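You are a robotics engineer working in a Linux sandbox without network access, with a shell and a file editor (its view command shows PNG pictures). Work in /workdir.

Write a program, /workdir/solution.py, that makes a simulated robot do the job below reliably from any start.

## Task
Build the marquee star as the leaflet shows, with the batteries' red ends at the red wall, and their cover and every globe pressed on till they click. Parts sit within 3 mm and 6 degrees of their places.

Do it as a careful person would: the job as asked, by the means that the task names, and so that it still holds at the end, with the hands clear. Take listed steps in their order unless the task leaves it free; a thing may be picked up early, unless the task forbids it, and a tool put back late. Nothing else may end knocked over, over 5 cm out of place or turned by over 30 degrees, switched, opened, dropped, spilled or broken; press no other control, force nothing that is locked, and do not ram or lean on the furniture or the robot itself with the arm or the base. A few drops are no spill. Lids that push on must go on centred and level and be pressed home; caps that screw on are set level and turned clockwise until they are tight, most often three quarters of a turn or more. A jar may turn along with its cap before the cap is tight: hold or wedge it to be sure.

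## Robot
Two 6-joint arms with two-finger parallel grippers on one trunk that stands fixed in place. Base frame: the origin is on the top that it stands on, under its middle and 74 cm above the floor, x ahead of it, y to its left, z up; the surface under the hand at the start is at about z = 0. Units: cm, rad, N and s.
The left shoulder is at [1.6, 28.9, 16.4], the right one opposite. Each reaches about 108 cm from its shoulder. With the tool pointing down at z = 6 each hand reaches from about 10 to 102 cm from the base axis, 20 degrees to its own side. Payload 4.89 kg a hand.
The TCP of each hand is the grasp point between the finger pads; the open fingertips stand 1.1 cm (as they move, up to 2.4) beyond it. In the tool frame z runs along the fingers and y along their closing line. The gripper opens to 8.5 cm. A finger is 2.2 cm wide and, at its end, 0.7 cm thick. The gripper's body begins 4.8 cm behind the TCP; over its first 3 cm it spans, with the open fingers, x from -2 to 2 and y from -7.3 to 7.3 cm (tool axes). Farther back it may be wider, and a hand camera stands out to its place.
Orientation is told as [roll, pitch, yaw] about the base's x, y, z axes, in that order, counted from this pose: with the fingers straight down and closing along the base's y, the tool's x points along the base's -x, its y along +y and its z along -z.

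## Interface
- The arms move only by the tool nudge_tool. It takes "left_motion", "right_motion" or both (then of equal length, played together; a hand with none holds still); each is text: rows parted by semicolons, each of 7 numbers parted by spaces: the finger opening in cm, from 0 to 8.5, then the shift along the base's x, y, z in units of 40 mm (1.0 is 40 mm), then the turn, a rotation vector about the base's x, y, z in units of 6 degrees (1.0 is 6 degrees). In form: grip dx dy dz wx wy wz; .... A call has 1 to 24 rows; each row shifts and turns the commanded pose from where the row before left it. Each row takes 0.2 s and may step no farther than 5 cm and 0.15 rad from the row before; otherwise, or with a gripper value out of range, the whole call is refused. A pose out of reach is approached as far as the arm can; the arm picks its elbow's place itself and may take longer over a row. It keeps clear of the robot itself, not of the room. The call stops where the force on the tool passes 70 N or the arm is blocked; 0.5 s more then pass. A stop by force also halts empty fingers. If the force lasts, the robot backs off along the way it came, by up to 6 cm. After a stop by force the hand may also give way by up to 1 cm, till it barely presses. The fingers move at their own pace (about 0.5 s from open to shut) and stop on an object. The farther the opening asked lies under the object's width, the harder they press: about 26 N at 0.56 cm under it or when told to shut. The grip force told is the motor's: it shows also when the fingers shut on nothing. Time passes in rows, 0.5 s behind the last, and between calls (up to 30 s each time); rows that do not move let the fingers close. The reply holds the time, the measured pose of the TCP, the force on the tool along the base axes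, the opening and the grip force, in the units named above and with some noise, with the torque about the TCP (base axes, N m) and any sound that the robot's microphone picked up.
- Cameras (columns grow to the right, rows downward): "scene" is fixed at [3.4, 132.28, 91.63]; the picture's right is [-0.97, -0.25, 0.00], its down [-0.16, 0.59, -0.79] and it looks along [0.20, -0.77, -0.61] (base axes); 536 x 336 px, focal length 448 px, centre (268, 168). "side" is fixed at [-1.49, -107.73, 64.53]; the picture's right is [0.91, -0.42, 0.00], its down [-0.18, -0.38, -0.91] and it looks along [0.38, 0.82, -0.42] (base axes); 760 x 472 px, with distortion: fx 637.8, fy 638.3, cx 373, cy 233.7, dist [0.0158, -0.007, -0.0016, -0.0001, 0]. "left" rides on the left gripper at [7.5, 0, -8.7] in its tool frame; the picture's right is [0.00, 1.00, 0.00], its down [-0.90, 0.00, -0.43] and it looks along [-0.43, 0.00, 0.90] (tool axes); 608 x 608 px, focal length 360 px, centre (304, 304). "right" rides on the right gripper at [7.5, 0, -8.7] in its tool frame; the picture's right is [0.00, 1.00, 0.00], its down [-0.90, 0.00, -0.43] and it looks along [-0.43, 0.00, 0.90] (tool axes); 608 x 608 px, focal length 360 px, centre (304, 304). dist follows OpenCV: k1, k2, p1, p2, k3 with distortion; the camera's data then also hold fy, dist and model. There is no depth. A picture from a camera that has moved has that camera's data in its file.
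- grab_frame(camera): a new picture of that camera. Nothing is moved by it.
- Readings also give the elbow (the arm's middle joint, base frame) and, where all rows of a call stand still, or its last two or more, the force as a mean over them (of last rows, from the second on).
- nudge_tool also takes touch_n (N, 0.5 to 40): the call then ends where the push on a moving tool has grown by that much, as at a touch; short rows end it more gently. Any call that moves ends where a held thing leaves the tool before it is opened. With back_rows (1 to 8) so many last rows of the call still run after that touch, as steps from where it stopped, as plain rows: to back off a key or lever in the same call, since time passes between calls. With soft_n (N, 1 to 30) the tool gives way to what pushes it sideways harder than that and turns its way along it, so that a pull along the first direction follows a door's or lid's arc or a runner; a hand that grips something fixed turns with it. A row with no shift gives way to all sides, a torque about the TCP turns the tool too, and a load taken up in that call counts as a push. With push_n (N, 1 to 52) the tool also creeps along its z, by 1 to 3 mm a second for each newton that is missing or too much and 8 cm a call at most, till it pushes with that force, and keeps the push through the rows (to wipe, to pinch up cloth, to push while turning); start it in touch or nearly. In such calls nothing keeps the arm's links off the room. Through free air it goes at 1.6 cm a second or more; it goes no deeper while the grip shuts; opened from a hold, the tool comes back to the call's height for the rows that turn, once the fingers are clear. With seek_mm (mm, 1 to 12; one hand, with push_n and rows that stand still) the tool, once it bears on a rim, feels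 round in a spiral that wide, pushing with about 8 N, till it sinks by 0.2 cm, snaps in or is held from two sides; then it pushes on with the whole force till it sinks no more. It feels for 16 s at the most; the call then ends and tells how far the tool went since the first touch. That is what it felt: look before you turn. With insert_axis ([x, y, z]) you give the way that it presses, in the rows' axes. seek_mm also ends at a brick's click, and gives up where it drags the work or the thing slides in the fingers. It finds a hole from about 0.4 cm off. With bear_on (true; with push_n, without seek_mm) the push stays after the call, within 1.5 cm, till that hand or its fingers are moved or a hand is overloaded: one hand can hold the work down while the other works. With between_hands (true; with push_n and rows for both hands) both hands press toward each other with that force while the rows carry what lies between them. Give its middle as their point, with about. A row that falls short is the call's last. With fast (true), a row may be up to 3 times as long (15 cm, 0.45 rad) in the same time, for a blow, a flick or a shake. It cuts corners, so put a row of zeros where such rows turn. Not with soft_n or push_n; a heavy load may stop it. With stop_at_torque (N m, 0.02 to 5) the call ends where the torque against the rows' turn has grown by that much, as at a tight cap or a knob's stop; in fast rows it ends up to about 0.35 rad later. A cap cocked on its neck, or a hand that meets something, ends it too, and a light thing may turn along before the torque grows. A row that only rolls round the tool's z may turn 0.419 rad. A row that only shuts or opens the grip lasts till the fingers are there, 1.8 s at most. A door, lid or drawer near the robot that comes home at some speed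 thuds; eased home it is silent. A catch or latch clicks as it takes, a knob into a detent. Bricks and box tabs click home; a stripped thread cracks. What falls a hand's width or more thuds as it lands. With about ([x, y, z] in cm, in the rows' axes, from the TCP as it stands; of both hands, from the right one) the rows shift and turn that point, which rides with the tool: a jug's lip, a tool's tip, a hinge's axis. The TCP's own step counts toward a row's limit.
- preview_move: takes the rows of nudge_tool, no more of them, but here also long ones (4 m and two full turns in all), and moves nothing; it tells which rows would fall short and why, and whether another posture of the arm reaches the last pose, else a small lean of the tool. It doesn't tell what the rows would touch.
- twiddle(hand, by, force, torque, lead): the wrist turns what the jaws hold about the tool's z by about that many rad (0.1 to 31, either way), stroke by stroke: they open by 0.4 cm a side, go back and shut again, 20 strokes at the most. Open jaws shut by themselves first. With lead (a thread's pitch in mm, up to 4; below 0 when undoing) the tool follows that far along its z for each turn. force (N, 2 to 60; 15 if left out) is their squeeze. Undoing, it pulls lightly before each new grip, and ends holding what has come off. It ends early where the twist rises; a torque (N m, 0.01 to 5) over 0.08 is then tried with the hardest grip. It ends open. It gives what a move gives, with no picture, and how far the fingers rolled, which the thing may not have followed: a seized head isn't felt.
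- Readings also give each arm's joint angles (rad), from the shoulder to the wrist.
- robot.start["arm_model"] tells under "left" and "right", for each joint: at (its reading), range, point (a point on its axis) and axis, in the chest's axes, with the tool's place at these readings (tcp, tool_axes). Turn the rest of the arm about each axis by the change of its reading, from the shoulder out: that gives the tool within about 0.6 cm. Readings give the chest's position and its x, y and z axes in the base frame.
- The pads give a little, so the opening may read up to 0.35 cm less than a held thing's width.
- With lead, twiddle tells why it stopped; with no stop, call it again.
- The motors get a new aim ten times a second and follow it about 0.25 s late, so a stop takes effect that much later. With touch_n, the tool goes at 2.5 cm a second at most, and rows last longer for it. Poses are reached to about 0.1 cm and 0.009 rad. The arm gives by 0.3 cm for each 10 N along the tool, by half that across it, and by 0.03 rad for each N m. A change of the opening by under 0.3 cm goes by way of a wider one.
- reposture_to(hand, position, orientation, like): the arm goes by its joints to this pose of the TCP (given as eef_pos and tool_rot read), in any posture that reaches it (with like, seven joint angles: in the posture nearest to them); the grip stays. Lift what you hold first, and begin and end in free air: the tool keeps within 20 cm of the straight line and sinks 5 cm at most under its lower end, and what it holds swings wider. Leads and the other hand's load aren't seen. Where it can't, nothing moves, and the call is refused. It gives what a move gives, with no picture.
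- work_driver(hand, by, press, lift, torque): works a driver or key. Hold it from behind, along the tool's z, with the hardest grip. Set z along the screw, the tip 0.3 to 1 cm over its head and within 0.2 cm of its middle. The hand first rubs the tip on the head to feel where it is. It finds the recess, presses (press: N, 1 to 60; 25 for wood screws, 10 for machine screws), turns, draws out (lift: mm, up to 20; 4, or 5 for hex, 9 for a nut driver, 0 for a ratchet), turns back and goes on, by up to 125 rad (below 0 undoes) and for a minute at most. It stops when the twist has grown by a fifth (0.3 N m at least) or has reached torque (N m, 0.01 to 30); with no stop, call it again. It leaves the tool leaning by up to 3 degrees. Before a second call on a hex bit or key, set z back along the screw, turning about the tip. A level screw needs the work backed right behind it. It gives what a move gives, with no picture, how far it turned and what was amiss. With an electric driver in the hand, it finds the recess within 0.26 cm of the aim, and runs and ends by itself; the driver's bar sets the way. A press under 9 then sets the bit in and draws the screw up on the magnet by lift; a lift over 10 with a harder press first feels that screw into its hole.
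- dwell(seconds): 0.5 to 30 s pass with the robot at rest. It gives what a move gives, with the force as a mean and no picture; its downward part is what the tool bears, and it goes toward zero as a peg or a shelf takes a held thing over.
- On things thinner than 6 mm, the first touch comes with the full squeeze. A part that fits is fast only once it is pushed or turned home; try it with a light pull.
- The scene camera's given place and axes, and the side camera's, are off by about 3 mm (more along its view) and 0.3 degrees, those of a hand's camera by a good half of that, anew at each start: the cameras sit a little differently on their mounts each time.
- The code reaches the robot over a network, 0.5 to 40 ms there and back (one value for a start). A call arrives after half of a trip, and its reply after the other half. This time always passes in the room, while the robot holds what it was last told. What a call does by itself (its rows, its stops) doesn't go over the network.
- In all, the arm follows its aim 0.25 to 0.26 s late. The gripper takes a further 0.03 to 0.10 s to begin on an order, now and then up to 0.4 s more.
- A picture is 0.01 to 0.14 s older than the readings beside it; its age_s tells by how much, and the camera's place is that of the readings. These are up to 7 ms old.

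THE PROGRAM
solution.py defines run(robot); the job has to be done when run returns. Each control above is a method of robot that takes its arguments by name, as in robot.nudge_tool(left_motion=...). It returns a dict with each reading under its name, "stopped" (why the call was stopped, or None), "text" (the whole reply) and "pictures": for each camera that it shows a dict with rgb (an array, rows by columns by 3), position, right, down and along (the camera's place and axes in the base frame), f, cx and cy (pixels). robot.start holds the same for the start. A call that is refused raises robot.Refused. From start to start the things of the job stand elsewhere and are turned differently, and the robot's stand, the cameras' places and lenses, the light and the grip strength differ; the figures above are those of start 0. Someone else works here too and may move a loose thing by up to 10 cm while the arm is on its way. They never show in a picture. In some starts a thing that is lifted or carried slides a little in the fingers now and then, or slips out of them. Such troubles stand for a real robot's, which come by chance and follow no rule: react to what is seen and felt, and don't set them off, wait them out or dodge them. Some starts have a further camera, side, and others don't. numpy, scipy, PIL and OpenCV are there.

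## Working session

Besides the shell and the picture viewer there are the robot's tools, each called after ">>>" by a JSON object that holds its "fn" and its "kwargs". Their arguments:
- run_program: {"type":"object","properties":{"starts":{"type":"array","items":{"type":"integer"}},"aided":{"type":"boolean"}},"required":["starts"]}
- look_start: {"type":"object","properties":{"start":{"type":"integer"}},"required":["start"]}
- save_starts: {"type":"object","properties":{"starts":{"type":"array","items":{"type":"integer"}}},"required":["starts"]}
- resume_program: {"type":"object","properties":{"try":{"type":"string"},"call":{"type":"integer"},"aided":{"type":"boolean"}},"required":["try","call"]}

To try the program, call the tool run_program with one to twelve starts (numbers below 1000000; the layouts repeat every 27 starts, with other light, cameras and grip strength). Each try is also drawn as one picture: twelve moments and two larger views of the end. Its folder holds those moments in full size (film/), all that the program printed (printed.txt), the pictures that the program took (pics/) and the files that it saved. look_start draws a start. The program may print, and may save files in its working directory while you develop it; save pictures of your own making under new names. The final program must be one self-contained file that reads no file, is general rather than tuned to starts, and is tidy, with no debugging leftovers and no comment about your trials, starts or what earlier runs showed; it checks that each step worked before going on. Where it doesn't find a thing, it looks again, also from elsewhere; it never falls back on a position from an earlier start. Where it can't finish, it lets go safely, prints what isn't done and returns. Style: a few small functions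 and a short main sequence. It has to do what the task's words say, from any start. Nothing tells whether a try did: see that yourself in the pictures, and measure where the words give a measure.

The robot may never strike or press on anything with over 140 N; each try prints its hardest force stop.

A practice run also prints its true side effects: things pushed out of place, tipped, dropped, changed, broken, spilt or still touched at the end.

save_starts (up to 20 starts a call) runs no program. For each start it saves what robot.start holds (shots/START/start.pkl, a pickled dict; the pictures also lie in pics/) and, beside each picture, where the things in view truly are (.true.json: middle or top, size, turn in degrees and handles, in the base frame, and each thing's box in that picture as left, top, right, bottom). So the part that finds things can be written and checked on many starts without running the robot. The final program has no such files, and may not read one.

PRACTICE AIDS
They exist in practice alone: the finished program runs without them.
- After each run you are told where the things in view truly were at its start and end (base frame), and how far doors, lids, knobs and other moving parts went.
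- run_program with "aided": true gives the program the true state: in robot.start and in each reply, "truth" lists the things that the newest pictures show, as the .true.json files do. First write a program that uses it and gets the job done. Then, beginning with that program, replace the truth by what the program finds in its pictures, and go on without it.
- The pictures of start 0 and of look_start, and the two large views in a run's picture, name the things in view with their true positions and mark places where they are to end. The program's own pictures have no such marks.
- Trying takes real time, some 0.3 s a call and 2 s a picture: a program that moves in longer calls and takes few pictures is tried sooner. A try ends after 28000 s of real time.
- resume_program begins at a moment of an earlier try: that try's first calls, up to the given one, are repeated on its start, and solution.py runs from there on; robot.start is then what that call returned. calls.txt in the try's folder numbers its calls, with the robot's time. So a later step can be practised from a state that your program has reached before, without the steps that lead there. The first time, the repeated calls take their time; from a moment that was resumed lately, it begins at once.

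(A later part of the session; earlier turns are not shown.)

```bash
cd /workdir; cat src/e_bench.py src/f_steps.py; ls src
```

```text
# ---------------------------------------------------------------- the table

class Bench:
    """The two arms, and what is known of the things on the table."""

    def __init__(self, robot):
        self.left, self.right = Arm(robot, 'left'), Arm(robot, 'right')
        self.leaflet = self.star = self.free = None
        self.loose, self.done, self.surveys = [], [], 0
        self.strayed, self.sightings = [], []  # parts at the places where they went missing, and where raised ones were seen

    def park(self, arm):
        place = arm.station(*PARKING[arm.side], z=CARRY_HEIGHT + 2 if arm.hold else SURVEY_HEIGHT)
        if gap(arm.aim, place) > 2 or abs(arm.aim[4]) > 0.05:
            arm.travel(place, self.leaflet)

    def make_way(self, arm):
        self.park(self.left if arm is self.right else self.right)

    def travel(self, arm, goal):
        self.make_way(arm)
        arm.travel(goal, self.leaflet)

    def reaches(self, arm, goal, *beyond):
        self.make_way(arm)
        return arm.reaches([*arm.route(goal, self.leaflet), *beyond])

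    def look_from(self, arm, poses):
        arm.withdraw()
        arm.grip = 0 if arm.hold else 8.5
        views = []
        for pose in poses:
            if self.reaches(arm, pose):
                self.travel(arm, pose)
                views.append(arm.look())
        if not views:
            raise Trouble(f'the {arm.side} hand has no place to look from')
        return views

    def survey(self, busy):
        """Finds everything anew, each time from somewhat other places, and after trouble also where it arose."""
        shift = np.array([4, -3, 25, 0]) * ((self.surveys + 1) % 3 - 1)
        places = {arm: [arm.station(*place + shift) for place in STATIONS[arm.side]] for arm in (self.left, self.right)}
        places[busy] += [busy.station(*busy.aim[:2], turn) for turn in (-90, 90) if self.surveys]
        self.surveys += 1
        views = [view for arm in places for view in self.look_from(arm, places[arm])]
        self.leaflet = find_leaflet(views)
        views += self.sight_star(self.right, self.rough_star(views), views)
        self.loose, self.sightings, self.free = [], [], np.zeros(GRID.shape[:2], np.uint8)
        self.note(views)

    def rough_star(self, views):
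        """The body, bare or with the face on it. Once found, it can only be at or near its last place."""
        for pose in stars(views, GREY, RIM) + stars(views, TEAL, 4):
            if not self.leaflet.covers(pose) and (self.star is None or gap(pose, self.star) < 13):
                return pose
        if self.star is None:
            raise Trouble('the body is not in sight')
        return self.star

    def look_around(self, arm, place):
        x, y = self.leaflet.pushed_off(place[:2], 11)
        return self.look_from(arm, [arm.station(x, y, turn, z=z) for turn, z in ((-100, 20), (0, 14), (110, 17))])

    def sight_star(self, arm, around, others=()):
        """Looks at the body from three sides. The first time, that also shows how the camera sits on its mount."""
        views = self.look_around(arm, around)
        both = views + [view for view in others if view.camera is arm.camera]
        mount = [] if arm.camera.calibrated else [0.17] * 3 + [0.003] * 3
        star, quality = fit_rim(both if mount else views, self.rough_star(both), (14, 8, 4, 2, 2), mount)
        yaw = red_wall_yaw(views, star) if len(self.done) < 3 else None
        if quality > 0.6 and (yaw is not None or self.star is not None):
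            star[3] = self.star[3] + wrap(star[3] - self.star[3], 2 * PI / 5) if yaw is None else yaw
            self.star, arm.camera.calibrated = at_height(star, 0), True
        elif mount:
            arm.camera.mount = np.zeros(6)
            raise Trouble('the body is not clear to see')
        return views

    def place_of(self, step):
        return np.r_[placed(step.pose[:3], self.star), self.star[3] + step.pose[3], 0]

    def is_on_body(self, part):
        return cv2.pointPolygonTest(np.float32(placed(RIM_OUTSIDE, self.star)[:, :2]), part.pose[:2], False) > 0

    def is_loose(self, part, view):
        """Whether a sighting can be a loose part, and no print on the leaflet or piece of the star."""
        seats = [self.place_of(step)[:3] for step in self.done if KINDS[step.name] is KINDS[part.name]]
        fitted = any(view.apart(part.pose[None, :3], seat) < 0.9 for seat in seats)
        printed = self.leaflet.covers(np.linspace(part.pose[:3], view.eye, 30))
        fallen = any(gap(part.pose, lost.pose) < 15 for lost in self.strayed)
        plausible = part.raised if self.is_on_body(part) else fallen or not part.raised
        return plausible and -0.7 < part.pose[2] < 8 and not fitted and not printed

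    def find_height(self, part, view):
        """Moves a raised part along its line of sight to where other pictures' lines of sight cross it."""
        line = view.on_level(part.pose[None, :3], np.arange(KINDS[part.name].rest, 7, 0.1)[:, None])
        votes = sum(np.exp(-(other.apart(line, place) / 0.4) ** 2) for other, place in self.sightings)
        part.pose[:3] = line[np.argmax(votes - 0.02 * abs(line[:, 2] - part.pose[2]))]

    def note(self, views):
        """Enters the bare mat and the loose parts that these pictures show, and gives those parts back."""
        finders = [*{(FINDERS[step.name], False) for step in STEPS if step not in self.done},
                   *{(FINDERS[part.name], True) for part in self.strayed}]
        found = [(part, view) for finder, raised in finders for view in views for part in finder(view, raised)]
        self.sightings += [(view, part.pose[:3].copy()) for part, view in found if part.raised]
        for part, view in found:
            if part.raised:
                self.find_height(part, view)
        found.sort(key=lambda seen: seen[0].quality / np.linalg.norm(seen[0].pose[:3] - seen[1].eye) - seen[0].raised)
        found = [part for part, view in found if self.is_loose(part, view)]
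        for part in found:
            self.loose = [old for old in self.loose if gap(old.pose, part.pose) > 1.2 + (old.name == part.name) * 0.4]
            self.loose.append(part)
        for view in views:
            self.free |= ndimage.binary_opening(view.from_above(0) == MAT, iterations=2)
        for solid in self.solids():
            hull = cv2.convexHull(np.int32((solid[:, :2] - GRID[0, 0])[:, ::-1] / CELL))
            cv2.polylines(cv2.fillConvexPoly(self.free, hull, 1), [hull], True, 1, int(3 / CELL))
        return found

    def solids(self, without=None):
        """The body and the parts, each as spheres."""
        things = [(BODY, self.star), *[(KINDS[step.name].solid, self.place_of(step)) for step in self.done],
                  *[(KINDS[part.name].solid, part.pose) for part in self.loose if part is not without]]
        return [np.c_[placed(solid[:, :3], pose), solid[:, 3]] for solid, pose in things]

    def obstacles(self, around, without=None):
        """All that stands near a place, as spheres. Whatever else covers the mat is taken to be as high as the rack."""
        cells = GRID[::2, ::2][self.free[::2, ::2] == 0]
        cells = cells[(gap(cells, around) < 9) & (around[2] < 1.7)]
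        tall = np.vstack([self.leaflet.solid(), *self.solids(without)])
        return np.vstack([tall[gap(tall, around) < 30], np.c_[cells, np.tile([1.1, 0], (len(cells), 1))]])

    def free_spots(self, arm, radius):
        """Places on the hand's side of the table where a part can be put down and gripped again, the best first."""
        spots = GRID[::4, ::4].reshape(-1, 2)
        room = ndimage.distance_transform_edt(self.free)[::4, ::4].ravel() * CELL + 1.5
        room = np.minimum(room, KDTree(np.vstack([self.leaflet.solid(), *self.solids()])[:, :2]).query(spots)[0])
        merit = np.minimum(room - radius, 7) - 0.08 * gap(spots, arm.aim)
        handy = (abs(gap(spots, arm.base) - 48) < 14) & (spots[:, 0] > 15) & (room > radius + 1)
        for _ in range(5):
            if handy.any():
                spot = spots[np.argmax(np.where(handy, merit, -np.inf))]
                handy &= gap(spots, spot) > 10
                yield spot


# ---------------------------------------------------------------- planning

def clearance(pose, opening, obstacles):
    """How near the hand comes to the spheres on its way along the fingers to this pose."""
    half = opening / 2
    blocks = np.array([  # from x, to x, half the width in y, front end in z
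        [-1.1, 1.1, half + 0.8, FINGERTIP], [-1.4, 1.4, half + 1.6, FINGERTIP - 1.5], [-2, 2, half + 3.3, -1.4],
        [-2, 2, 7.3, -4], [-6, 3.75, 4, -7.3], [3, 9.5, 2, -7], [-5, 5, 5, -14]])[..., None]
    x, y, z = ((obstacles[:, :3] - pose[:3]) @ tool_axes(pose)).T
    outside = np.maximum([np.maximum(blocks[:, 0] - x, x - blocks[:, 1]), abs(y) - blocks[:, 2], z - blocks[:, 3]], 0)
    return (np.linalg.norm(outside, axis=0) - obstacles[:, 3]).min(initial=9)


@dataclass
class Option:
    """A pose that the hand could take, with the opening that it needs there."""
    cost: float
    pose: np.ndarray
    opening: float
    obstacles: np.ndarray
    hold: Hold = None
    part: Part = None


def choose(bench, arm, options, purpose):
    """The option within reach that is best by its own cost, its clearance and the wrist's twist."""
    ranked = []
    for option in options:
        pose = arm.wound(option.pose)
        room = clearance(pose, option.opening, option.obstacles) if arm.at_ease(pose) else -1
        if room >= 0:
            cost = option.cost + 14 * max(0, 0.6 - room) ** 2 + 0.1 * abs(arm.twist(pose))
            ranked.append(replace(option, cost=cost, pose=pose))
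    for option in sorted(ranked, key=lambda option: option.cost)[:250]:
        if bench.reaches(arm, backed(option.pose, 8), option.pose):
            return option
    raise Trouble(f'there is no way to {purpose}')


def seat_poses(bench, hold, step):
    place, turns = bench.place_of(step), KINDS[step.name].turns
    return [hold.hand_pose(place[:3], place[3] + 2 * PI * k / turns) for k in range(turns)]


def reaching(point, yaw, pitch, width, room):
    """The hand's pose that has the point well between the pads, and their lower corners just clear of what is under it."""
    aside = 0.9 * np.sin(pitch)
    depth = min(0.9, (room - 0.2 - (1.1 - abs(aside)) * abs(np.sin(pitch))) / np.cos(pitch))
    return np.r_[placed([-aside, 0, fingertip(width) - depth], np.r_[point, yaw, pitch]), yaw, pitch]


def grasps(bench, arm, part, step):
    """The ways to grip a part. Unless the hand is upright and in line with it, it has to be put down and gripped again."""
    kind, lying = KINDS[part.name], part.pose[4] > 0
    obstacles = bench.obstacles(part.pose, part) - [0, 0, 0, 0.2 * part.raised]
    count = max(kind.turns, 4)
    pitches = deg([0, 15, -15, 27, -27, 36, -36, 45, -45])
    for index, pitch, along in itertools.product(range(count), pitches, {0, kind.slack, -kind.slack}):
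        turn = 2 * PI * index / count
        crosswise = bool((count == 4 or lying) and abs(np.sin(turn)) > 0.6)
        if crosswise and along:
            continue
        point = placed([along, 0, -0.35 if lying and crosswise else kind.grip], part.pose)
        pose = reaching(point, part.pose[3] - turn, pitch, kind.widths[crosswise], kind.room)
        offset = (part.pose[:3] - pose[:3]) @ tool_axes(pose)
        hold = Hold(part.name, kind.widths[crosswise], offset, turn, pitch, kind.rest, not (lying or crosswise or pitch or along))
        hold.ready &= not (part.raised and kind.clicks) and any(arm.at_ease(seat) for seat in seat_poses(bench, hold, step))
        cost = 2.5 * (not hold.ready) + 0.8 * crosswise + 0.4 * abs(along) + abs(pitch) + 0.02 * gap(pose, arm.aim) + 3 * (1 - part.quality)
        cost += -10 if bench.is_on_body(part) else 3 * part.raised  # on the body it lies in the way of the others
        if lying:
            righted = pitch - LYING * np.cos(turn)
            if index % (count // 2) == 0 and abs(righted) < deg(47):
                hold.lean, cost = righted, cost + 1.5 * abs(righted) - 1
            else:
                hold.rest, cost = BALL, cost + 3
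        yield Option(cost, pose, hold.width + 1.2, obstacles, hold, part)
        yield Option(cost + 0.7, pose, hold.width + 0.6, obstacles, hold, part)


# ---------------------------------------------------------------- working

def pick(bench, arm, step):
    """Goes to a part for this step, makes sure of its place from close by, and lifts it."""
    def near(views):
        return [part for part in bench.note(views) if part.name == step.name and gap(part.pose, best.part.pose) < 6]

    seen = []
    for _ in range(6):
        options = [option for part in bench.loose if part.name == step.name for option in grasps(bench, arm, part, step)]
        best = choose(bench, arm, options, f'grip a {step.name}')
        arm.grip = best.opening
        bench.travel(arm, backed(best.pose, 7 + KINDS[step.name].radius))
        bench.loose.remove(best.part)
        if best.part in seen:
            return grip(arm, best.pose, best.hold)
        seen = near([arm.look()])
        if not seen:
            bench.strayed.append(best.part)
            seen = near(bench.look_around(arm, best.part.pose))
    raise Trouble(f'no {step.name} is clear to see')


def take_hold(arm, hold):
    opening = arm.grip
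    arm.set_grip(0)
    if not KINDS[hold.name].widths[0] - 0.5 < arm.opening < hold.width + 0.35:
        arm.set_grip(opening)
        raise Trouble(f'the fingers missed the {hold.name}')
    arm.hold = hold


def grip(arm, pose, hold):
    """Goes down, grips and lifts. Fingertips that touch are first raised, as the fingers stretch when they shut."""
    end = backed(pose, -KINDS[hold.name].dip)
    if not (arm.move(backed(pose, 1.2), step=1, rest=2, touch_n=6) and arm.move(end, step=0.15, touch_n=3)):
        arm.move(at_height(arm.aim, arm.pos[2] + 0.07 + fingertip(hold.width) - fingertip(arm.opening)))
        if arm.pos[2] > pose[2] + 1.6:
            raise Trouble(f'something is in the way to the {hold.name}')
    take_hold(arm, hold)
    arm.withdraw()


def release(arm, pose):
    """Lets go of the held part where it touches down, at about this pose."""
    if arm.move(at_height(pose, pose[2] + 1.2), step=1, touch_n=6):
        for touch in (2, 3):
            if arm.pos[2] > pose[2] + 0.5:
                arm.move(at_height(pose, pose[2] - 0.8), step=0.1, touch_n=touch)
    arm.let_go()
    arm.withdraw()


def put_down(bench, arm):
    """Stands the held part on a free spot, turned so that it is easy to grip again."""
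    hold, options = arm.hold, []
    for rank, spot in enumerate(bench.free_spots(arm, KINDS[hold.name].radius)):
        origin = np.r_[spot, hold.rest]
        obstacles = bench.obstacles(origin)
        for yaw in deg(np.arange(0, 360, 24)):
            part = Part(hold.name, np.r_[origin, yaw, LYING * (hold.rest == BALL)])
            cost = 0.5 * rank + 0.05 * abs(np.linalg.norm(arm.wrist(part.pose)) - 50)
            options.append(Option(cost, hold.hand_pose(origin, yaw), hold.width + 1, obstacles, hold, part))
    best = choose(bench, arm, options, f'put the {hold.name} down')
    bench.travel(arm, backed(best.pose, 8))
    release(arm, best.pose)
    bench.loose.append(best.part)


def fetch(bench, arm, step):
    """Ends with a part for this step in a grip in which it can be fitted."""
    for _ in range(4):
        pick(bench, arm, step)
        if arm.hold.ready:
            return
        put_down(bench, arm)
    raise Trouble(f'the {step.name} can only be gripped askew')


def fit_held(view, name, guess):
    if name == 'battery':
        return fit_battery(view, guess, [0.3, 0.3, 0.05, 0.01, 0.01])
    if name == 'cover':
        return fit([view], hull_outline(COVER), guess, [0.3, 0.3, 0.1, 0.02, 0.02], (8, 4, 2))
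    if name == 'face':
        return fit([view], face_outline, guess, [0.5, 0.5, 0.2, 0.05, 0.03], (16, 8, 4, 2), TEALNESS)
    pose, quality = fit([view], globe_outline, np.r_[guess, 0], [0.2, 0.2, 0.15, 0, 0.04, 0.04], (8, 4, 2))
    return np.r_[placed([0, 0, -NECK_END], pose) + [0, 0, NECK_END], pose[3:5]], quality


def measure_hold(view, arm):
    """Corrects arm.hold by what the picture shows between the fingers."""
    hold, yaw = arm.hold, bearing(arm.axes[:, 1]) - PI / 2
    pose, quality = None, 0
    for down, along in itertools.product((0, 0.35, 0.7), (0, -0.35, 0.35, -0.7, 0.7)):
        guess = np.r_[arm.pos + arm.axes @ (hold.offset + [along, 0, down]), yaw + hold.turn, 0]
        pose, quality = max((pose, quality), fit_held(view, hold.name, guess), key=lambda result: result[1])
        if quality > 0.9:
            break
    if quality < 0.6:
        raise Trouble(f'the {hold.name} sits badly in the fingers')
    hold.offset, hold.turn = (pose[:3] - arm.pos) @ arm.axes, pose[3] - yaw
    if hold.name == 'face':
        view.hide(view.pixel(placed(FACE, pose)))


def lower(arm, seat, kind):
    """Lowers the held part in small steps till it is firmly home or stuck; tells whether it has entered its place."""
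    for _ in range(36):
        inside = arm.clicked or arm.pos[2] < seat[2] + kind.entry
        limit = TOUCH if not inside else HARD if kind.clicks and not arm.clicked else FIRM
        if arm.push > limit or arm.pos[2] < seat[2] - 0.6:
            break
        if not inside:
            arm.trim()
        arm.send([at_height(arm.aim if inside else seat, arm.aim[2] - 0.12)] * 3)
    return inside


def press(arm, seat, kind):
    """Brings the held part down on its seat, and tells whether it is home."""
    arm.clicked, above = False, at_height(seat, seat[2] + kind.entry + 1.1)
    if not arm.move(above, step=1, rest=2, touch_n=6):
        raise Trouble(f'something is in the way of the {arm.hold.name}')
    for attempt in range(3):
        inside = lower(arm, seat, kind)
        if not inside and attempt == 2:
            arm.send([arm.aim] * 5, push_n=2 * TOUCH, seek_mm=2)
            inside = lower(arm, seat, kind)
        if inside:
            return arm.clicked if kind.clicks else arm.push > TOUCH
        arm.move(above, step=1, rest=2)
    return False


def finish(bench, arm, step):
    """Takes the open hand off a fitted part. The step is done unless the part springs out meanwhile."""
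    arm.withdraw()
    if KINDS[step.name].clicks and not arm.clicked:
        raise Trouble(f'the {step.name} sprang out')
    bench.done.append(step)


def insert(bench, arm, step):
    """Lines the held part up with its place, both seen in one picture, and fits it."""
    def seat():
        options = [Option(0, pose, arm.opening + 1, bench.leaflet.solid()) for pose in seat_poses(bench, hold, step)]
        return choose(bench, arm, options, f'bring the {step.name} to its place').pose

    hold, kind = arm.hold, KINDS[step.name]
    for _ in range(4):
        bench.travel(arm, at_height(seat(), CARRY_HEIGHT))
        view = arm.look()
        measure_hold(view, arm)
        star, quality = fit_rim([view], bench.star)
        if quality < 0.5:
            bench.sight_star(bench.right, bench.star)
            continue
        bench.star = at_height(star, 0)
        if press(arm, seat(), kind):
            arm.let_go()
            if arm.clicked or not kind.clicks:
                return finish(bench, arm, step)
            take_hold(arm, hold)
    raise Trouble(f'the {step.name} does not go home')


def carry_out(bench, step):
    """Does one step of the leaflet. After a failed attempt it frees the hand and looks at everything again."""
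    arm = bench.left if step.name == 'face' else bench.right
    bench.strayed = []
    for attempt in range(6):
        try:
            if arm.hold:
                put_down(bench, arm)
            if attempt or not bench.surveys:
                bench.survey(arm)
            if not arm.camera.calibrated:
                bench.sight_star(arm, bench.star)
            fetch(bench, arm, step)
            return insert(bench, arm, step)
        except Trouble as trouble:
            print(f'Fitting a {step.name}: {trouble}.')
            bench.strayed.append(Part(step.name, arm.measured()))


def stand_clear(bench):
    for arm in (bench.right, bench.left):
        with contextlib.suppress(Trouble):
            if arm.hold:
                put_down(bench, arm)
        with contextlib.suppress(Trouble):
            if arm.hold:
                release(arm, at_height(arm.aim, 2.5))
            bench.park(arm)


def run(robot):
    bench = Bench(robot)
    for step in STEPS:
        carry_out(bench, step)
        if step not in bench.done:
            break
    stand_clear(bench)
    missing = [step.name for step in STEPS if step not in bench.done]
    print('Not fitted: ' + ', '.join(missing) + '.' if missing else 'The star is built.')
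a_head.py
b_arm.py
c_vision.py
d_find.py
e_bench.py
f_steps.py
```

```bash
cd /workdir; for s in 49 53 55; do echo "== $s"; grep -n -B12 -A3 "missed the cover" runs/031_start$s/trace.txt | cut -c1-220 | head -70; done; cat dev/dbg.py | head -80; cat dev/fault.py
```

```text
== 49
51- 180  363   rim 1 [33.57 13.08  4.72 -0.13  0.  ] moved [-0.   -0.    0.02] q0.94
52- 181  363   seat [34.94 13.15  3.53 90.36  0.  ]
53- 182  367    nudge r {'touch_n': 6} [35.03 13.15  5.82] F [-0.7 -0.6 -0.1] op 1.44  
54- 205  393   lower True -0.04,-0.05,+0.2 z2.09/-0 | +0.03,+0.04,+0.2 z1.99/-1 | -0.03,-0.06,-0.3 z1.87/-1 | +0.02,+0.02,-0.1 z1.77/-0 | +0.01,+0.03,-0.1 z1.67/-0 | +0.00,+0.02,-0.1 z1.44/0 | +0.03,+0.05,-0.1 z1.36/-1 |
55- 205  393   pressed True off [0.01 0.03 0.01] yaw -0.06
56- 208  397 FAULT planned over
57- 208  397 STEP 2 cover real 529
58- 214  397   choose grip a cover cost 3.81 [ 17.95 -24.02   3.28  -4.97  27.  ] clear 3.86 [ 17.22 -23.96   0.54 175.03   0.  ] q1.00 RELAY lean 27
59- 222  403   choose grip a cover cost 3.10 [ 17.86 -24.06   3.11  -5.14  27.  ] clear 3.72 [ 17.13 -24.     0.37 174.86   0.  ] q1.00 RELAY lean 27
60- 224  411    nudge r {'touch_n': 6} [ 18.35 -24.16   4.23] F [-0.6 -0.4  0.2] op 2.39  
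61- 225  414    nudge r {'touch_n': 3} [ 17.57 -24.08   2.63] F [0.  0.2 0.5] op 2.39 stopped in row 13 (right hand): the force on the tool changed by as mu 
62- 227  416    shut 0.03 [ 17.66 -24.13   2.73]
63: 228  417 TROUBLE the fingers missed the cover
64- 281  514   rim 3 [33.42 13.07  4.72 -0.14  0.  ] moved [-0.08 -0.43 -0.14] q0.94 [ 0.05  0.22  0.26 -0.04 -0.04 -0.24]
65- 281  514   seen [ 23.7 -26.7   0.1 163.    0. ] 1.00
66- 281  514   truth [23.6, -26.7, 0.5] {'yaw': -17.0, 'tilt': 0}
== 53
55- 203  389 TROUBLE the cover left the fingers
56- 255  485   rim 3 [22.81 16.69  4.72  1.11  0.  ] moved [ 0.06 -0.06  1.11] q0.98 [-0.22  0.13 -0.22  0.11 -0.    0.13]
57- 255  485   seen [22.9 16.6  2.6 90.7  0. ] 0.78R
58- 255  485   truth [23.1, 16.5, 3.0] {'yaw': -88.0, 'tilt': 0}
59- 255  485   leaflet [57.5   5.02  0.   -2.    0.  ] star [22.81 16.69  0.    1.11  0.  ] real 775
60- 255  485   loose cover [22.9 16.6  2.6 90.7  0. ] 0.78; face [32.6 49.3  0.4 11.6  0. ] 1.00; pink  [ 43.3  -2.6   1.4 158.8  73. ] 0.95; pink  [ 16.4 -19.3   2.2   0.    0. ] 1.00; pink  [ 46.9 -12.    2.5   0.    0
61- 256  485   choose grip a cover cost -6.65 [22.94 16.59  5.1  90.72  0.  ] clear 0.50 [22.94 16.59  2.6  90.72  0.  ] q0.78 RELAY lean 0
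62- 258  520   seen [23.4 16.4  1.4  1.2  0. ] 0.65R
63- 258  520   truth [23.1, 16.5, 3.0] {'yaw': -88.0, 'tilt': 0}
64- 263  520   choose grip a cover cost -1.64 [ 22.41  16.42   4.1    1.15 -36.  ] clear 0.06 [23.43 16.44  1.4   1.15  0.  ] q0.65 RELAY lean -36
65- 266  534    nudge r {'touch_n': 6} [21.35 16.38  5.57] F [-0.2 -0.1 -0.4] op 2.36 stopped in row 11 (right hand): the force on the tool changed by as mu 
66- 268  535    shut 0.0 [21.35 16.39  5.69]
67: 269  536 TROUBLE the fingers missed the cover
68- 322  633   rim 3 [22.81 16.69  4.72  1.11  0.  ] moved [ 0.06 -0.31  1.11] q0.96 [-0.22  0.13 -0.22  0.11 -0.    0.13]
69- 322  633   seen [23.2 16.6  2.7 91.5  0. ] 0.96R
70- 322  633   truth [23.3, 16.6, 3.0] {'yaw': -89.0, 'tilt': 0}
== 55
41- 138  229 TROUBLE the cover left the fingers
42- 190  324   rim 3 [36.24 13.07  4.72  0.23  0.  ] moved [ 0.24 -0.18  0.23] q0.96 [ 0.03 -0.1   0.06  0.01 -0.11 -0.26]
43- 190  324   seen [36.2 13.   2.6 90.1  0. ] 0.93R
44- 190  324   truth [36.3, 13.0, 3.1] {'yaw': -90.0, 'tilt': 0}
45- 190  324   leaflet [54.75 10.5   0.    0.    0.  ] star [36.24 13.07  0.    0.23  0.  ] real 502
46- 190  324   loose cover [36.2 13.   2.6 90.1  0. ] 0.93; face [31.4 52.   0.2 63.   0. ] 1.00; pink  [ 31.4 -10.7   2.3   0.    0. ] 1.00; pink  [46.4 -6.   1.9  0.   0. ] 1.00; pink  [ 51.3 -32.6   1.8   0.    0. ] 1
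47- 191  324   choose grip a cover cost -7.05 [36.2  13.04  5.1  90.08  0.  ] clear 0.50 [36.2  13.04  2.6  90.08  0.  ] q0.93 RELAY lean 0
48- 193  359   seen [36.6 13.   1.9  0.2  0. ] 0.66R
49- 193  359   truth [36.3, 13.0, 3.1] {'yaw': -90.0, 'tilt': 0}
50- 194  359   choose grip a cover cost -5.79 [ 35.84  12.96   4.64   0.24 -27.  ] clear 0.52 [36.57 12.97  1.9   0.24  0.  ] q0.66 RELAY lean -27
51- 196  371    nudge r {'touch_n': 6} [35.02 13.09  5.84] F [ 0.1 -0.1  0.7] op 2.38 stopped in row 12 (right hand): the force on the tool changed by as mu heard: snap
52- 198  373    shut 0.02 [35.04 13.06  5.87]
53: 199  374 TROUBLE the fingers missed the cover
54- 252  469   rim 3 [36.26 13.06  4.72  0.23  0.  ] moved [0.51 0.06 0.23] q0.96 [ 0.03 -0.1   0.06  0.01 -0.11 -0.26]
55- 252  469   seen [36.2 13.1  2.5 90.1  0. ] 0.93R
56- 252  469   truth [36.3, 13.0, 3.0] {'yaw': -90.0, 'tilt': 0}
57- 252  469   leaflet [54.75 10.23  0.    2.    0.  ] star [36.26 13.06  0.    0.23  0.  ] real 736
58- 252  469   loose cover [36.2 13.1  2.5 90.1  0. ] 0.93; face [31.3 52.1  0.1 63.   0. ] 1.00; pink  [ 32.7 -25.1   2.1   0.    0. ] 1.00; pink  [ 46.7 -11.2   1.9   0.    0. ] 1.00; pink  [46.5 -6.1  1.8  0.   0. ] 1
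59- 253  469   choose grip a cover cost -6.65 [36.2  13.1   5.   90.14  0.  ] clear 0.40 [36.2  13.1   2.5  90.14  0.  ] q0.93 RELAY lean 0
60- 255  504   seen [36.8 13.1  1.9  4.   0. ] 0.62R
61- 255  504   truth [36.3, 13.0, 3.0] {'yaw': -90.0, 'tilt': 0}
62- 256  504   choose grip a cover cost -5.21 [ 35.81  13.07   4.6    4.   -36.  ] clear 0.43 [36.82 13.14  1.9   4.    0.  ] q0.62 RELAY lean -36
63- 259  517    nudge r {'touch_n': 6} [34.95 13.1   5.98] F [-1.2  0.5  1.8] op 2.46 stopped in row 11 (right hand): the force on the tool changed by as mu 
64- 261  519    shut 0.01 [34.98 13.08  6.18]
65: 262  520 TROUBLE the fingers missed the cover
66- 315  612   rim 3 [36.25 13.05  4.72  0.23  0.  ] moved [0.5  0.05 0.23] q0.98 [ 0.03 -0.1   0.06  0.01 -0.11 -0.26]
67- 315  612   seen [36.2 13.1  2.4 90.1  0. ] 0.93R
68- 315  612   truth [36.3, 13.0, 3.0] {'yaw': -90.0, 'tilt': 0}


# ---- development trace
import time as _t, traceback as _tb, pickle as _pk
np.set_printoptions(suppress=True, precision=2, linewidth=200)
_F = open('trace.txt', 'w'); _S = dict(n=0, pic=0, t=0, truth=[], t0=_t.time())
def _log(*a): print('%4d %4.0f' % (_S['n'], _S['t']), *a, file=_F, flush=True)
class _Robot:
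    def __init__(s, r): s.r = r; s.start = r.start; s.Refused = r.Refused
    def __getattr__(s, k):
        def call(**kw):
            _S['n'] += 1; out = getattr(s.r, k)(**kw); _S['t'] = out.get('t', _S['t'])
            if k == 'grab_frame':
                _S['pic'] += 1; _S['lastpic'] = out['pictures'][kw['camera']]; _S['truth'] = out.get('truth', [])
            if k == 'preview_move' and 'every row' not in out['text']: _S.setdefault('why', []).append(out['text'].split('(row')[-1][:45])
            if k == 'nudge_tool':
                side = 'left' if 'left_motion' in kw else 'right'
                heard = [l for l in out['text'].split('\n') if 'heard' in l or 'seek' in l or 'spiral' in l]
                o = {a: b for a, b in kw.items() if 'motion' not in a}
                if _S.get('low') is not None and not o and not out['stopped']: _S['low'].append('%+.2f,%+.2f,%+.1f z%.2f/%.0f%s' % (*(np.array(out[side + '_eef_pos']) - _S['seat'][:3])[:2], np.degrees(wrap(out[side + '_tool_rot'][2] - _S['seat'][3])), out[side + '_eef_pos'][2] - _S['seat'][2], out[side + '_contact_force'][2], ' '.join(heard)[6:]))
                elif o or out['stopped'] or heard or 'out of reach' in out['text']:
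                    _log('   nudge', side[0], o, np.array(out[side + '_eef_pos']), 'F', np.array(out[side + '_contact_force']).round(1), 'op', out[side + '_opening'], str(out['stopped'] or '')[:70] + (' SHORT ' + out['text'].split('out of reach')[1][:90] if 'out of reach' in out['text'] else ''), ' '.join(heard)[:160])
            return out
        return call
def _wrap(name, after=None, before=None):
    f = globals()[name]
    def g(*a, **k):
        if before: before(*a, **k)
        r = f(*a, **k)
        if after: after(r, *a, **k)
        return r
    globals()[name] = g
def _d(p): return np.r_[p[:3], np.degrees(p[3:])]
_wrap('carry_out', before=lambda b, s: _log('STEP', STEPS.index(s), s.name, 'real %.0f' % (_t.time() - _S['t0'])))
_wrap('choose', lambda r, b, a, o, p: _log('  choose', p, 'cost %.2f' % r.cost, _d(r.pose), 'clear %.2f' % clearance(r.pose, r.opening, r.obstacles), *((_d(r.part.pose), 'q%.2f' % r.part.quality, 'ready' if r.hold.ready else 'RELAY lean %.0f' % np.degrees(r.hold.lean)) if r.part else ())) if 'bring' not in p else None)
_wrap('fit_rim', lambda r, v, g, *a: _log('  rim', len(v), _d(r[0]), 'moved', _d(r[0] - g)[[0, 1, 3]], 'q%.2f' % r[1], *([v[0].camera.mount * [1, 1, 1, 57, 57, 57]] if len(a) > 1 else [])))
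_H = []
_wrap('fit_held', lambda r, *a: _H.append(r))
def _mh(v, a): _H.clear(); _S['old'] = (a.hold.offset.copy(), a.hold.turn); a.hold.name in ('battery', 'cover', 'face') and _pk.dump((a.pos, a.axes, a.opening, a.hold.name, a.hold.offset, a.hold.turn, a.camera.mount, a.camera.mat, _S['lastpic']), open('held_%03d.pkl' % _S['n'], 'wb'))
_wrap('measure_hold', lambda r, v, a: _log('  held', a.hold.offset, 'change', a.hold.offset - _S['old'][0], 'turn %.2f' % np.degrees(a.hold.turn - _S['old'][1]), 'q%.2f/%d' % (max(h[1] for h in _H), len(_H)), 'pitch %.1f' % np.degrees(max(_H, key=lambda h: h[1])[0][4])), _mh)
_wrap('press', lambda r, a, s, k: _log('  pressed', r, 'off', a.pos - s[:3], 'yaw %.2f' % np.degrees(wrap(bearing(a.axes[:, 1]) - PI / 2 - s[3]))), lambda a, s, k: _log('  seat', _d(s)))
def _lb(a, s, k): _S['low'] = []; _S['seat'] = s
def _la(r, a, s, k): _log('  lower', r, ' | '.join(_S['low'])); _S['low'] = None
_wrap('lower', _la, _lb)
_sg = Arm.set_grip
def _setgrip(s, o): _sg(s, o); o or _log('   shut', s.opening, s.pos)
Arm.set_grip = _setgrip
_sv = Bench.survey
def _survey(s, b):
    _sv(s, b); _log('  leaflet', _d(s.leaflet.pose), 'star', _d(s.star), 'real %.0f' % (_t.time() - _S['t0']))
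    _log('  loose', '; '.join('%s %s %.2f' % (p.name[:5], _d(p.pose).round(1), p.quality) for p in sorted(s.loose, key=lambda p: p.name)))
    cv2.imwrite('free_%d.png' % s.surveys, np.uint8(s.free[::-1, ::-1]) * 255)
Bench.survey = _survey
_ti = Trouble.__init__
def _tr(s, *a): _log('TROUBLE', *a, *(_S.get('why', [])[-2:] if 'no way' in a[0] else ())); _ti(s, *a)
Trouble.__init__ = _tr
_run = run
def run(robot):
    try: _run(_Robot(robot))
    except Exception: _log(_tb.format_exc()); raise
    _log('END pics', _S['pic'], 'real %.0f' % (_t.time() - _S['t0']))

# ---- fault injection
import random as _r
del STEPS[10:], STEPS[6:9]
_FT = dict(mode=None, when=0)
def _plan(b, s):
    if not _FT.get('rng'): _FT['rng'] = _r.Random(float(sum(b.left.robot.start['pictures']['scene']['position'])))
    _FT['mode'] = _FT['rng'].choice(['way', 'way', 'over', 'over', 'low']); _FT['when'] = _FT['rng'].uniform(0.45, 1); _FT['step'] = s
    if s.name in ('battery', 'cover') and _FT['rng'].random() < 0.45: _FT['mode'] = None
    _log('FAULT planned', _FT['mode'])
_wrap('carry_out', before=_plan)
def _drop(a):
    _FT['mode'] = None; _log('FAULT drop', a.pos)
    h, a.hold = a.hold, None; a.set_grip(a.opening + 0.8); a.hold = h; a.set_grip(0)
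_wrap('press', before=lambda a, s, k: _drop(a) if _FT['mode'] in ('over', 'way') else None)
_wrap('lower', before=lambda a, s, k: _drop(a) if _FT['mode'] == 'low' else None)
_rows = Arm.rows
def _frows(s, poses):
    out = _rows(s, poses)
    if _FT.get('now'):
        _FT['now'] = False; k = list(out)[0]; rows = [r.split() for r in out[k].split(';')]; i = int(_FT['when'] * (len(rows) - 4))
        for r in rows[i:i + 2]: r[0] = '%.2f' % (s.opening + 0.8)
        out[k] = '; '.join(' '.join(r) for r in rows); _log('FAULT drop on the way', poses[i][:3])
    return out
Arm.rows = _frows
_send = Arm.send
def _fsend(s, poses, **o):
    if _FT['mode'] == 'way' and s.hold and s.hold.ready and len(poses) > 8 and min(p[2] for p in poses) > 11: _FT['mode'] = None; _FT['now'] = True
    return _send(s, poses, **o)
Arm.send = _fsend

_note = Bench.note
def _fnote(s, views):
    r = _note(s, views)
    if s.strayed:
        key = s.strayed[0].name.split()[0]
        _log('  seen', '; '.join('%s %.2f%s' % (_d(p.pose).round(1), p.quality, 'R' * p.raised) for p in (r if len(views) == 1 else s.loose) if p.name == s.strayed[0].name and (p.pose[2] > 3.5 or 'globe' not in p.name or p.pose[4]))[-300:])
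        _log('  truth', '; '.join('%s %s' % (t.get('centre'), {k: t[k] for k in ('yaw', 'tilt') if k in t}) for t in _S['truth'] if key in t['name'] and ('cover' in key or 'cover' not in t['name']) and ('globe' not in t['name'] or t.get('tilt') or t['centre'][2] > 3))[:500])
    return r
Bench.note = _fnote
```

```bash
cd /workdir; ls runs/031_start55/ runs/031_start55/pics | head -80; cat dev/rv.py; cat dev/t_cov2.py; sed -n 185,200p runs/031_start55/calls.txt | cut -c1-200
```

```text
runs/031_start55/:
calls.txt
film
film.png
free_1.png
free_2.png
free_3.png
free_4.png
free_5.png
free_6.png
free_7.png
free_8.png
held_057.pkl
held_095.pkl
held_135.pkl
held_345.pkl
held_456.pkl
pics
printed.txt
solution.py
trace.txt

runs/031_start55/pics:
000_left.json
000_left.png
000_right.json
000_right.png
000_scene.json
000_scene.png
000_side.json
000_side.png
005_left.json
005_left.png
008_left.json
008_left.png
012_left.json
012_left.png
015_left.json
015_left.png
021_right.json
021_right.png
025_right.json
025_right.png
028_right.json
028_right.png
032_right.json
032_right.png
035_right.json
035_right.png
039_right.json
039_right.png
043_right.json
043_right.png
047_right.json
047_right.png
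050_right.json
050_right.png
054_right.json
054_right.png
058_right.json
058_right.png
070_right.json
070_right.png
103_right.json
103_right.png
113_right.json
113_right.png
147_right.json
147_right.png
158_right.json
158_right.png
168_left.json
168_left.png
172_left.json
172_left.png
175_left.json
175_left.png
178_left.json
178_left.png
184_right.json
# views from run folders
import glob, json, re, sys, os
exec(''.join(open(f).read() for f in sorted(glob.glob('/workdir/src/[a-z]_*.py'))))
np.set_printoptions(suppress=True, precision=2, linewidth=200)
def pic(f):
    p = json.load(open(f[:-4] + '.json')); p['rgb'] = cv2.imread(f)[:, :, ::-1]; return p
def mount_of(d):
    for l in open(d + '/trace.txt'):
        m = re.search(r'rim [5-9]\d* .*q\S+ \[(.*)\]', l) or re.search(r'rim 1\d .*q\S+ \[(.*)\]', l)
        if m: return np.array(m.group(1).split(), float) / [1, 1, 1, 57, 57, 57]
    return np.zeros(6)
def surveys(d):
    """lists of picture files: 3-4 left ones at survey height, then the right ones at that height"""
    out, cur = [], None
    for f in sorted(glob.glob(d + '/pics/*_left.png') + glob.glob(d + '/pics/*_right.png'), key=lambda f: int(os.path.basename(f).split('_')[0])):
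        if '/000_' in f: continue
        high = json.load(open(f[:-4] + '.json'))['position'][2] > 33
        if high and 'left' in os.path.basename(f) and (cur is None or 'right' in os.path.basename(cur[-1])): cur = []; out.append(cur)
        if high and cur is not None: cur.append(f)
        if not high: cur = None
    return out
def views_of(files, d=None, opening=8.5):
    cams = {'left': Camera(), 'right': Camera()}
    if d: cams['right'].mount = mount_of(d)
    return [View(pic(f), cams['left' if f.endswith('left.png') else 'right'], opening) for f in files]
exec(open('/workdir/dev/rv.py').read())
for d,ns in (('028_start110',(264,267,270,274,329,334,337,340,343)),('028_start93',(219,222,225,229,290,293,296,299)),('027_start99',(206,210,213,216,219,239,243,246,250,253,258,262,266))):
    d='/workdir/runs/'+d
    for n,v in zip(ns,views_of([d+'/pics/%03d_right.png'%n for n in ns],d,2.4)):
        print(d[-3:],n,*['%s %s %.2f'%('R' if p.raised else 'T',np.r_[p.pose[:3],np.degrees(p.pose[3])%180].round(1),p.quality) for r in (False,True) for p in find_covers(v,r)])
185 314.3 s preview_move
186 319.0 s nudge_tool
187 319.0 s grab_frame
188 319.4 s preview_move
189 323.9 s nudge_tool
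190 323.9 s grab_frame
191 353.9 s preview_move
192 358.9 s nudge_tool
193 358.9 s grab_frame
194 361.5 s preview_move
195 366.6 s nudge_tool
196 371.3 s nudge_tool
197 372.1 s nudge_tool
198 373.0 s nudge_tool
199 373.9 s nudge_tool
200 375.6 s nudge_tool
```

```bash
cd /workdir; ls runs/031_start55/pics | grep png | tr '\n' ' ' | cut -c1-1500; echo; ls runs/031_start53/pics | grep png | tr '\n' ' ' | cut -c1-1500; cat dev/mont.py
```

```text
000_left.png 000_right.png 000_scene.png 000_side.png 005_left.png 008_left.png 012_left.png 015_left.png 021_right.png 025_right.png 028_right.png 032_right.png 035_right.png 039_right.png 043_right.png 047_right.png 050_right.png 054_right.png 058_right.png 070_right.png 103_right.png 113_right.png 147_right.png 158_right.png 168_left.png 172_left.png 175_left.png 178_left.png 184_right.png 187_right.png 190_right.png 194_right.png 197_right.png 200_right.png 203_right.png 208_right.png 212_right.png 216_right.png 219_right.png 223_right.png 237_left.png 241_left.png 244_left.png 247_left.png 252_right.png 256_right.png 259_right.png 262_right.png 265_right.png 268_right.png 271_right.png 276_right.png 280_right.png 283_right.png 287_right.png 291_right.png 306_left.png 309_left.png 312_left.png 315_left.png 321_right.png 324_right.png 327_right.png 330_right.png 333_right.png 336_right.png 339_right.png 344_right.png 348_right.png 351_right.png 354_right.png 359_right.png 376_right.png 386_right.png 417_left.png 421_left.png 424_left.png 427_left.png 438_left.png 442_left.png 445_left.png 448_left.png 452_left.png 456_left.png 461_right.png 465_right.png 468_right.png 471_right.png 474_right.png 477_right.png 480_right.png 483_right.png 486_right.png 493_left.png 502_left.png 528_right.png 544_left.png 547_left.png 550_left.png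 553_left.png 558_right.png 561_right.png 564_right.png 567_right.png 570_right.png 574_right.png 577_right.png 581_right.png 585_right.png 588_righ

000_left.png 000_right.png 000_scene.png 000_side.png 005_left.png 008_left.png 012_left.png 015_left.png 021_right.png 025_right.png 029_right.png 032_right.png 036_right.png 039_right.png 044_right.png 048_right.png 051_right.png 055_right.png 074_left.png 077_left.png 081_left.png 084_left.png 090_right.png 094_right.png 097_right.png 1000_right.png 1003_right.png 1006_right.png 1009_right.png 100_right.png 1012_right.png 1016_right.png 1021_right.png 1024_right.png 1027_right.png 1031_right.png 1046_right.png 104_right.png 1056_right.png 107_right.png 110_right.png 115_right.png 120_right.png 123_right.png 127_right.png 131_right.png 141_right.png 176_right.png 186_right.png 220_right.png 231_right.png 241_left.png 244_left.png 247_left.png 251_left.png 256_right.png 259_right.png 262_right.png 266_right.png 269_right.png 272_right.png 275_right.png 279_right.png 284_right.png 287_right.png 290_right.png 294_right.png 313_left.png 316_left.png 319_left.png 322_left.png 328_right.png 331_right.png 334_right.png 337_right.png 340_right.png 343_right.png 346_right.png 351_right.png 355_right.png 358_right.png 361_right.png 365_right.png 381_right.png 392_right.png 424_left.png 427_left.png 430_left.png 434_left.png 445_left.png 448_left.png 451_left.png 455_left.png 459_left.png 463_left.png 468_right.png 471_right.png 474_right.png 478_right.png 481_right.png 484_right.png 487_right.png 490_right.png 493_right.png 500_left.png 503_left.png 506_left.png 509_left.png 513_left
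import sys,cv2,numpy as np,pickle
def load(f):
    if f.endswith('.pkl'):
        r=pickle.load(open(f,'rb')); return list(r['pictures'].values())[0]['rgb'][:,:,::-1].copy()
    return cv2.imread(f)
if __name__=='__main__':
    cols=int(sys.argv[1]); sc=float(sys.argv[2]); fs=sys.argv[3:]
    ims=[cv2.resize(load(f),None,fx=sc,fy=sc,interpolation=cv2.INTER_CUBIC if sc>1 else cv2.INTER_AREA) for f in fs]
    for im,f in zip(ims,fs): cv2.putText(im,f.split('/')[-1],(3,14),0,0.5,(0,255,255),1)
    h=max(i.shape[0] for i in ims); w=max(i.shape[1] for i in ims)
    rows=-(-len(ims)//cols)
    M=np.zeros((rows*h,cols*w,3),np.uint8)
    for k,i in enumerate(ims): M[k//cols*h:k//cols*h+i.shape[0],k%cols*w:k%cols*w+i.shape[1]]=i
    cv2.imwrite('/workdir/v/a.png',M)
```

```bash
cd /workdir; python dev/mont.py 3 0.85 runs/031_start55/pics/{219,223,291,359}_right.png runs/031_start53/pics/{294,365}_right.png
```

```text
(no output)
```

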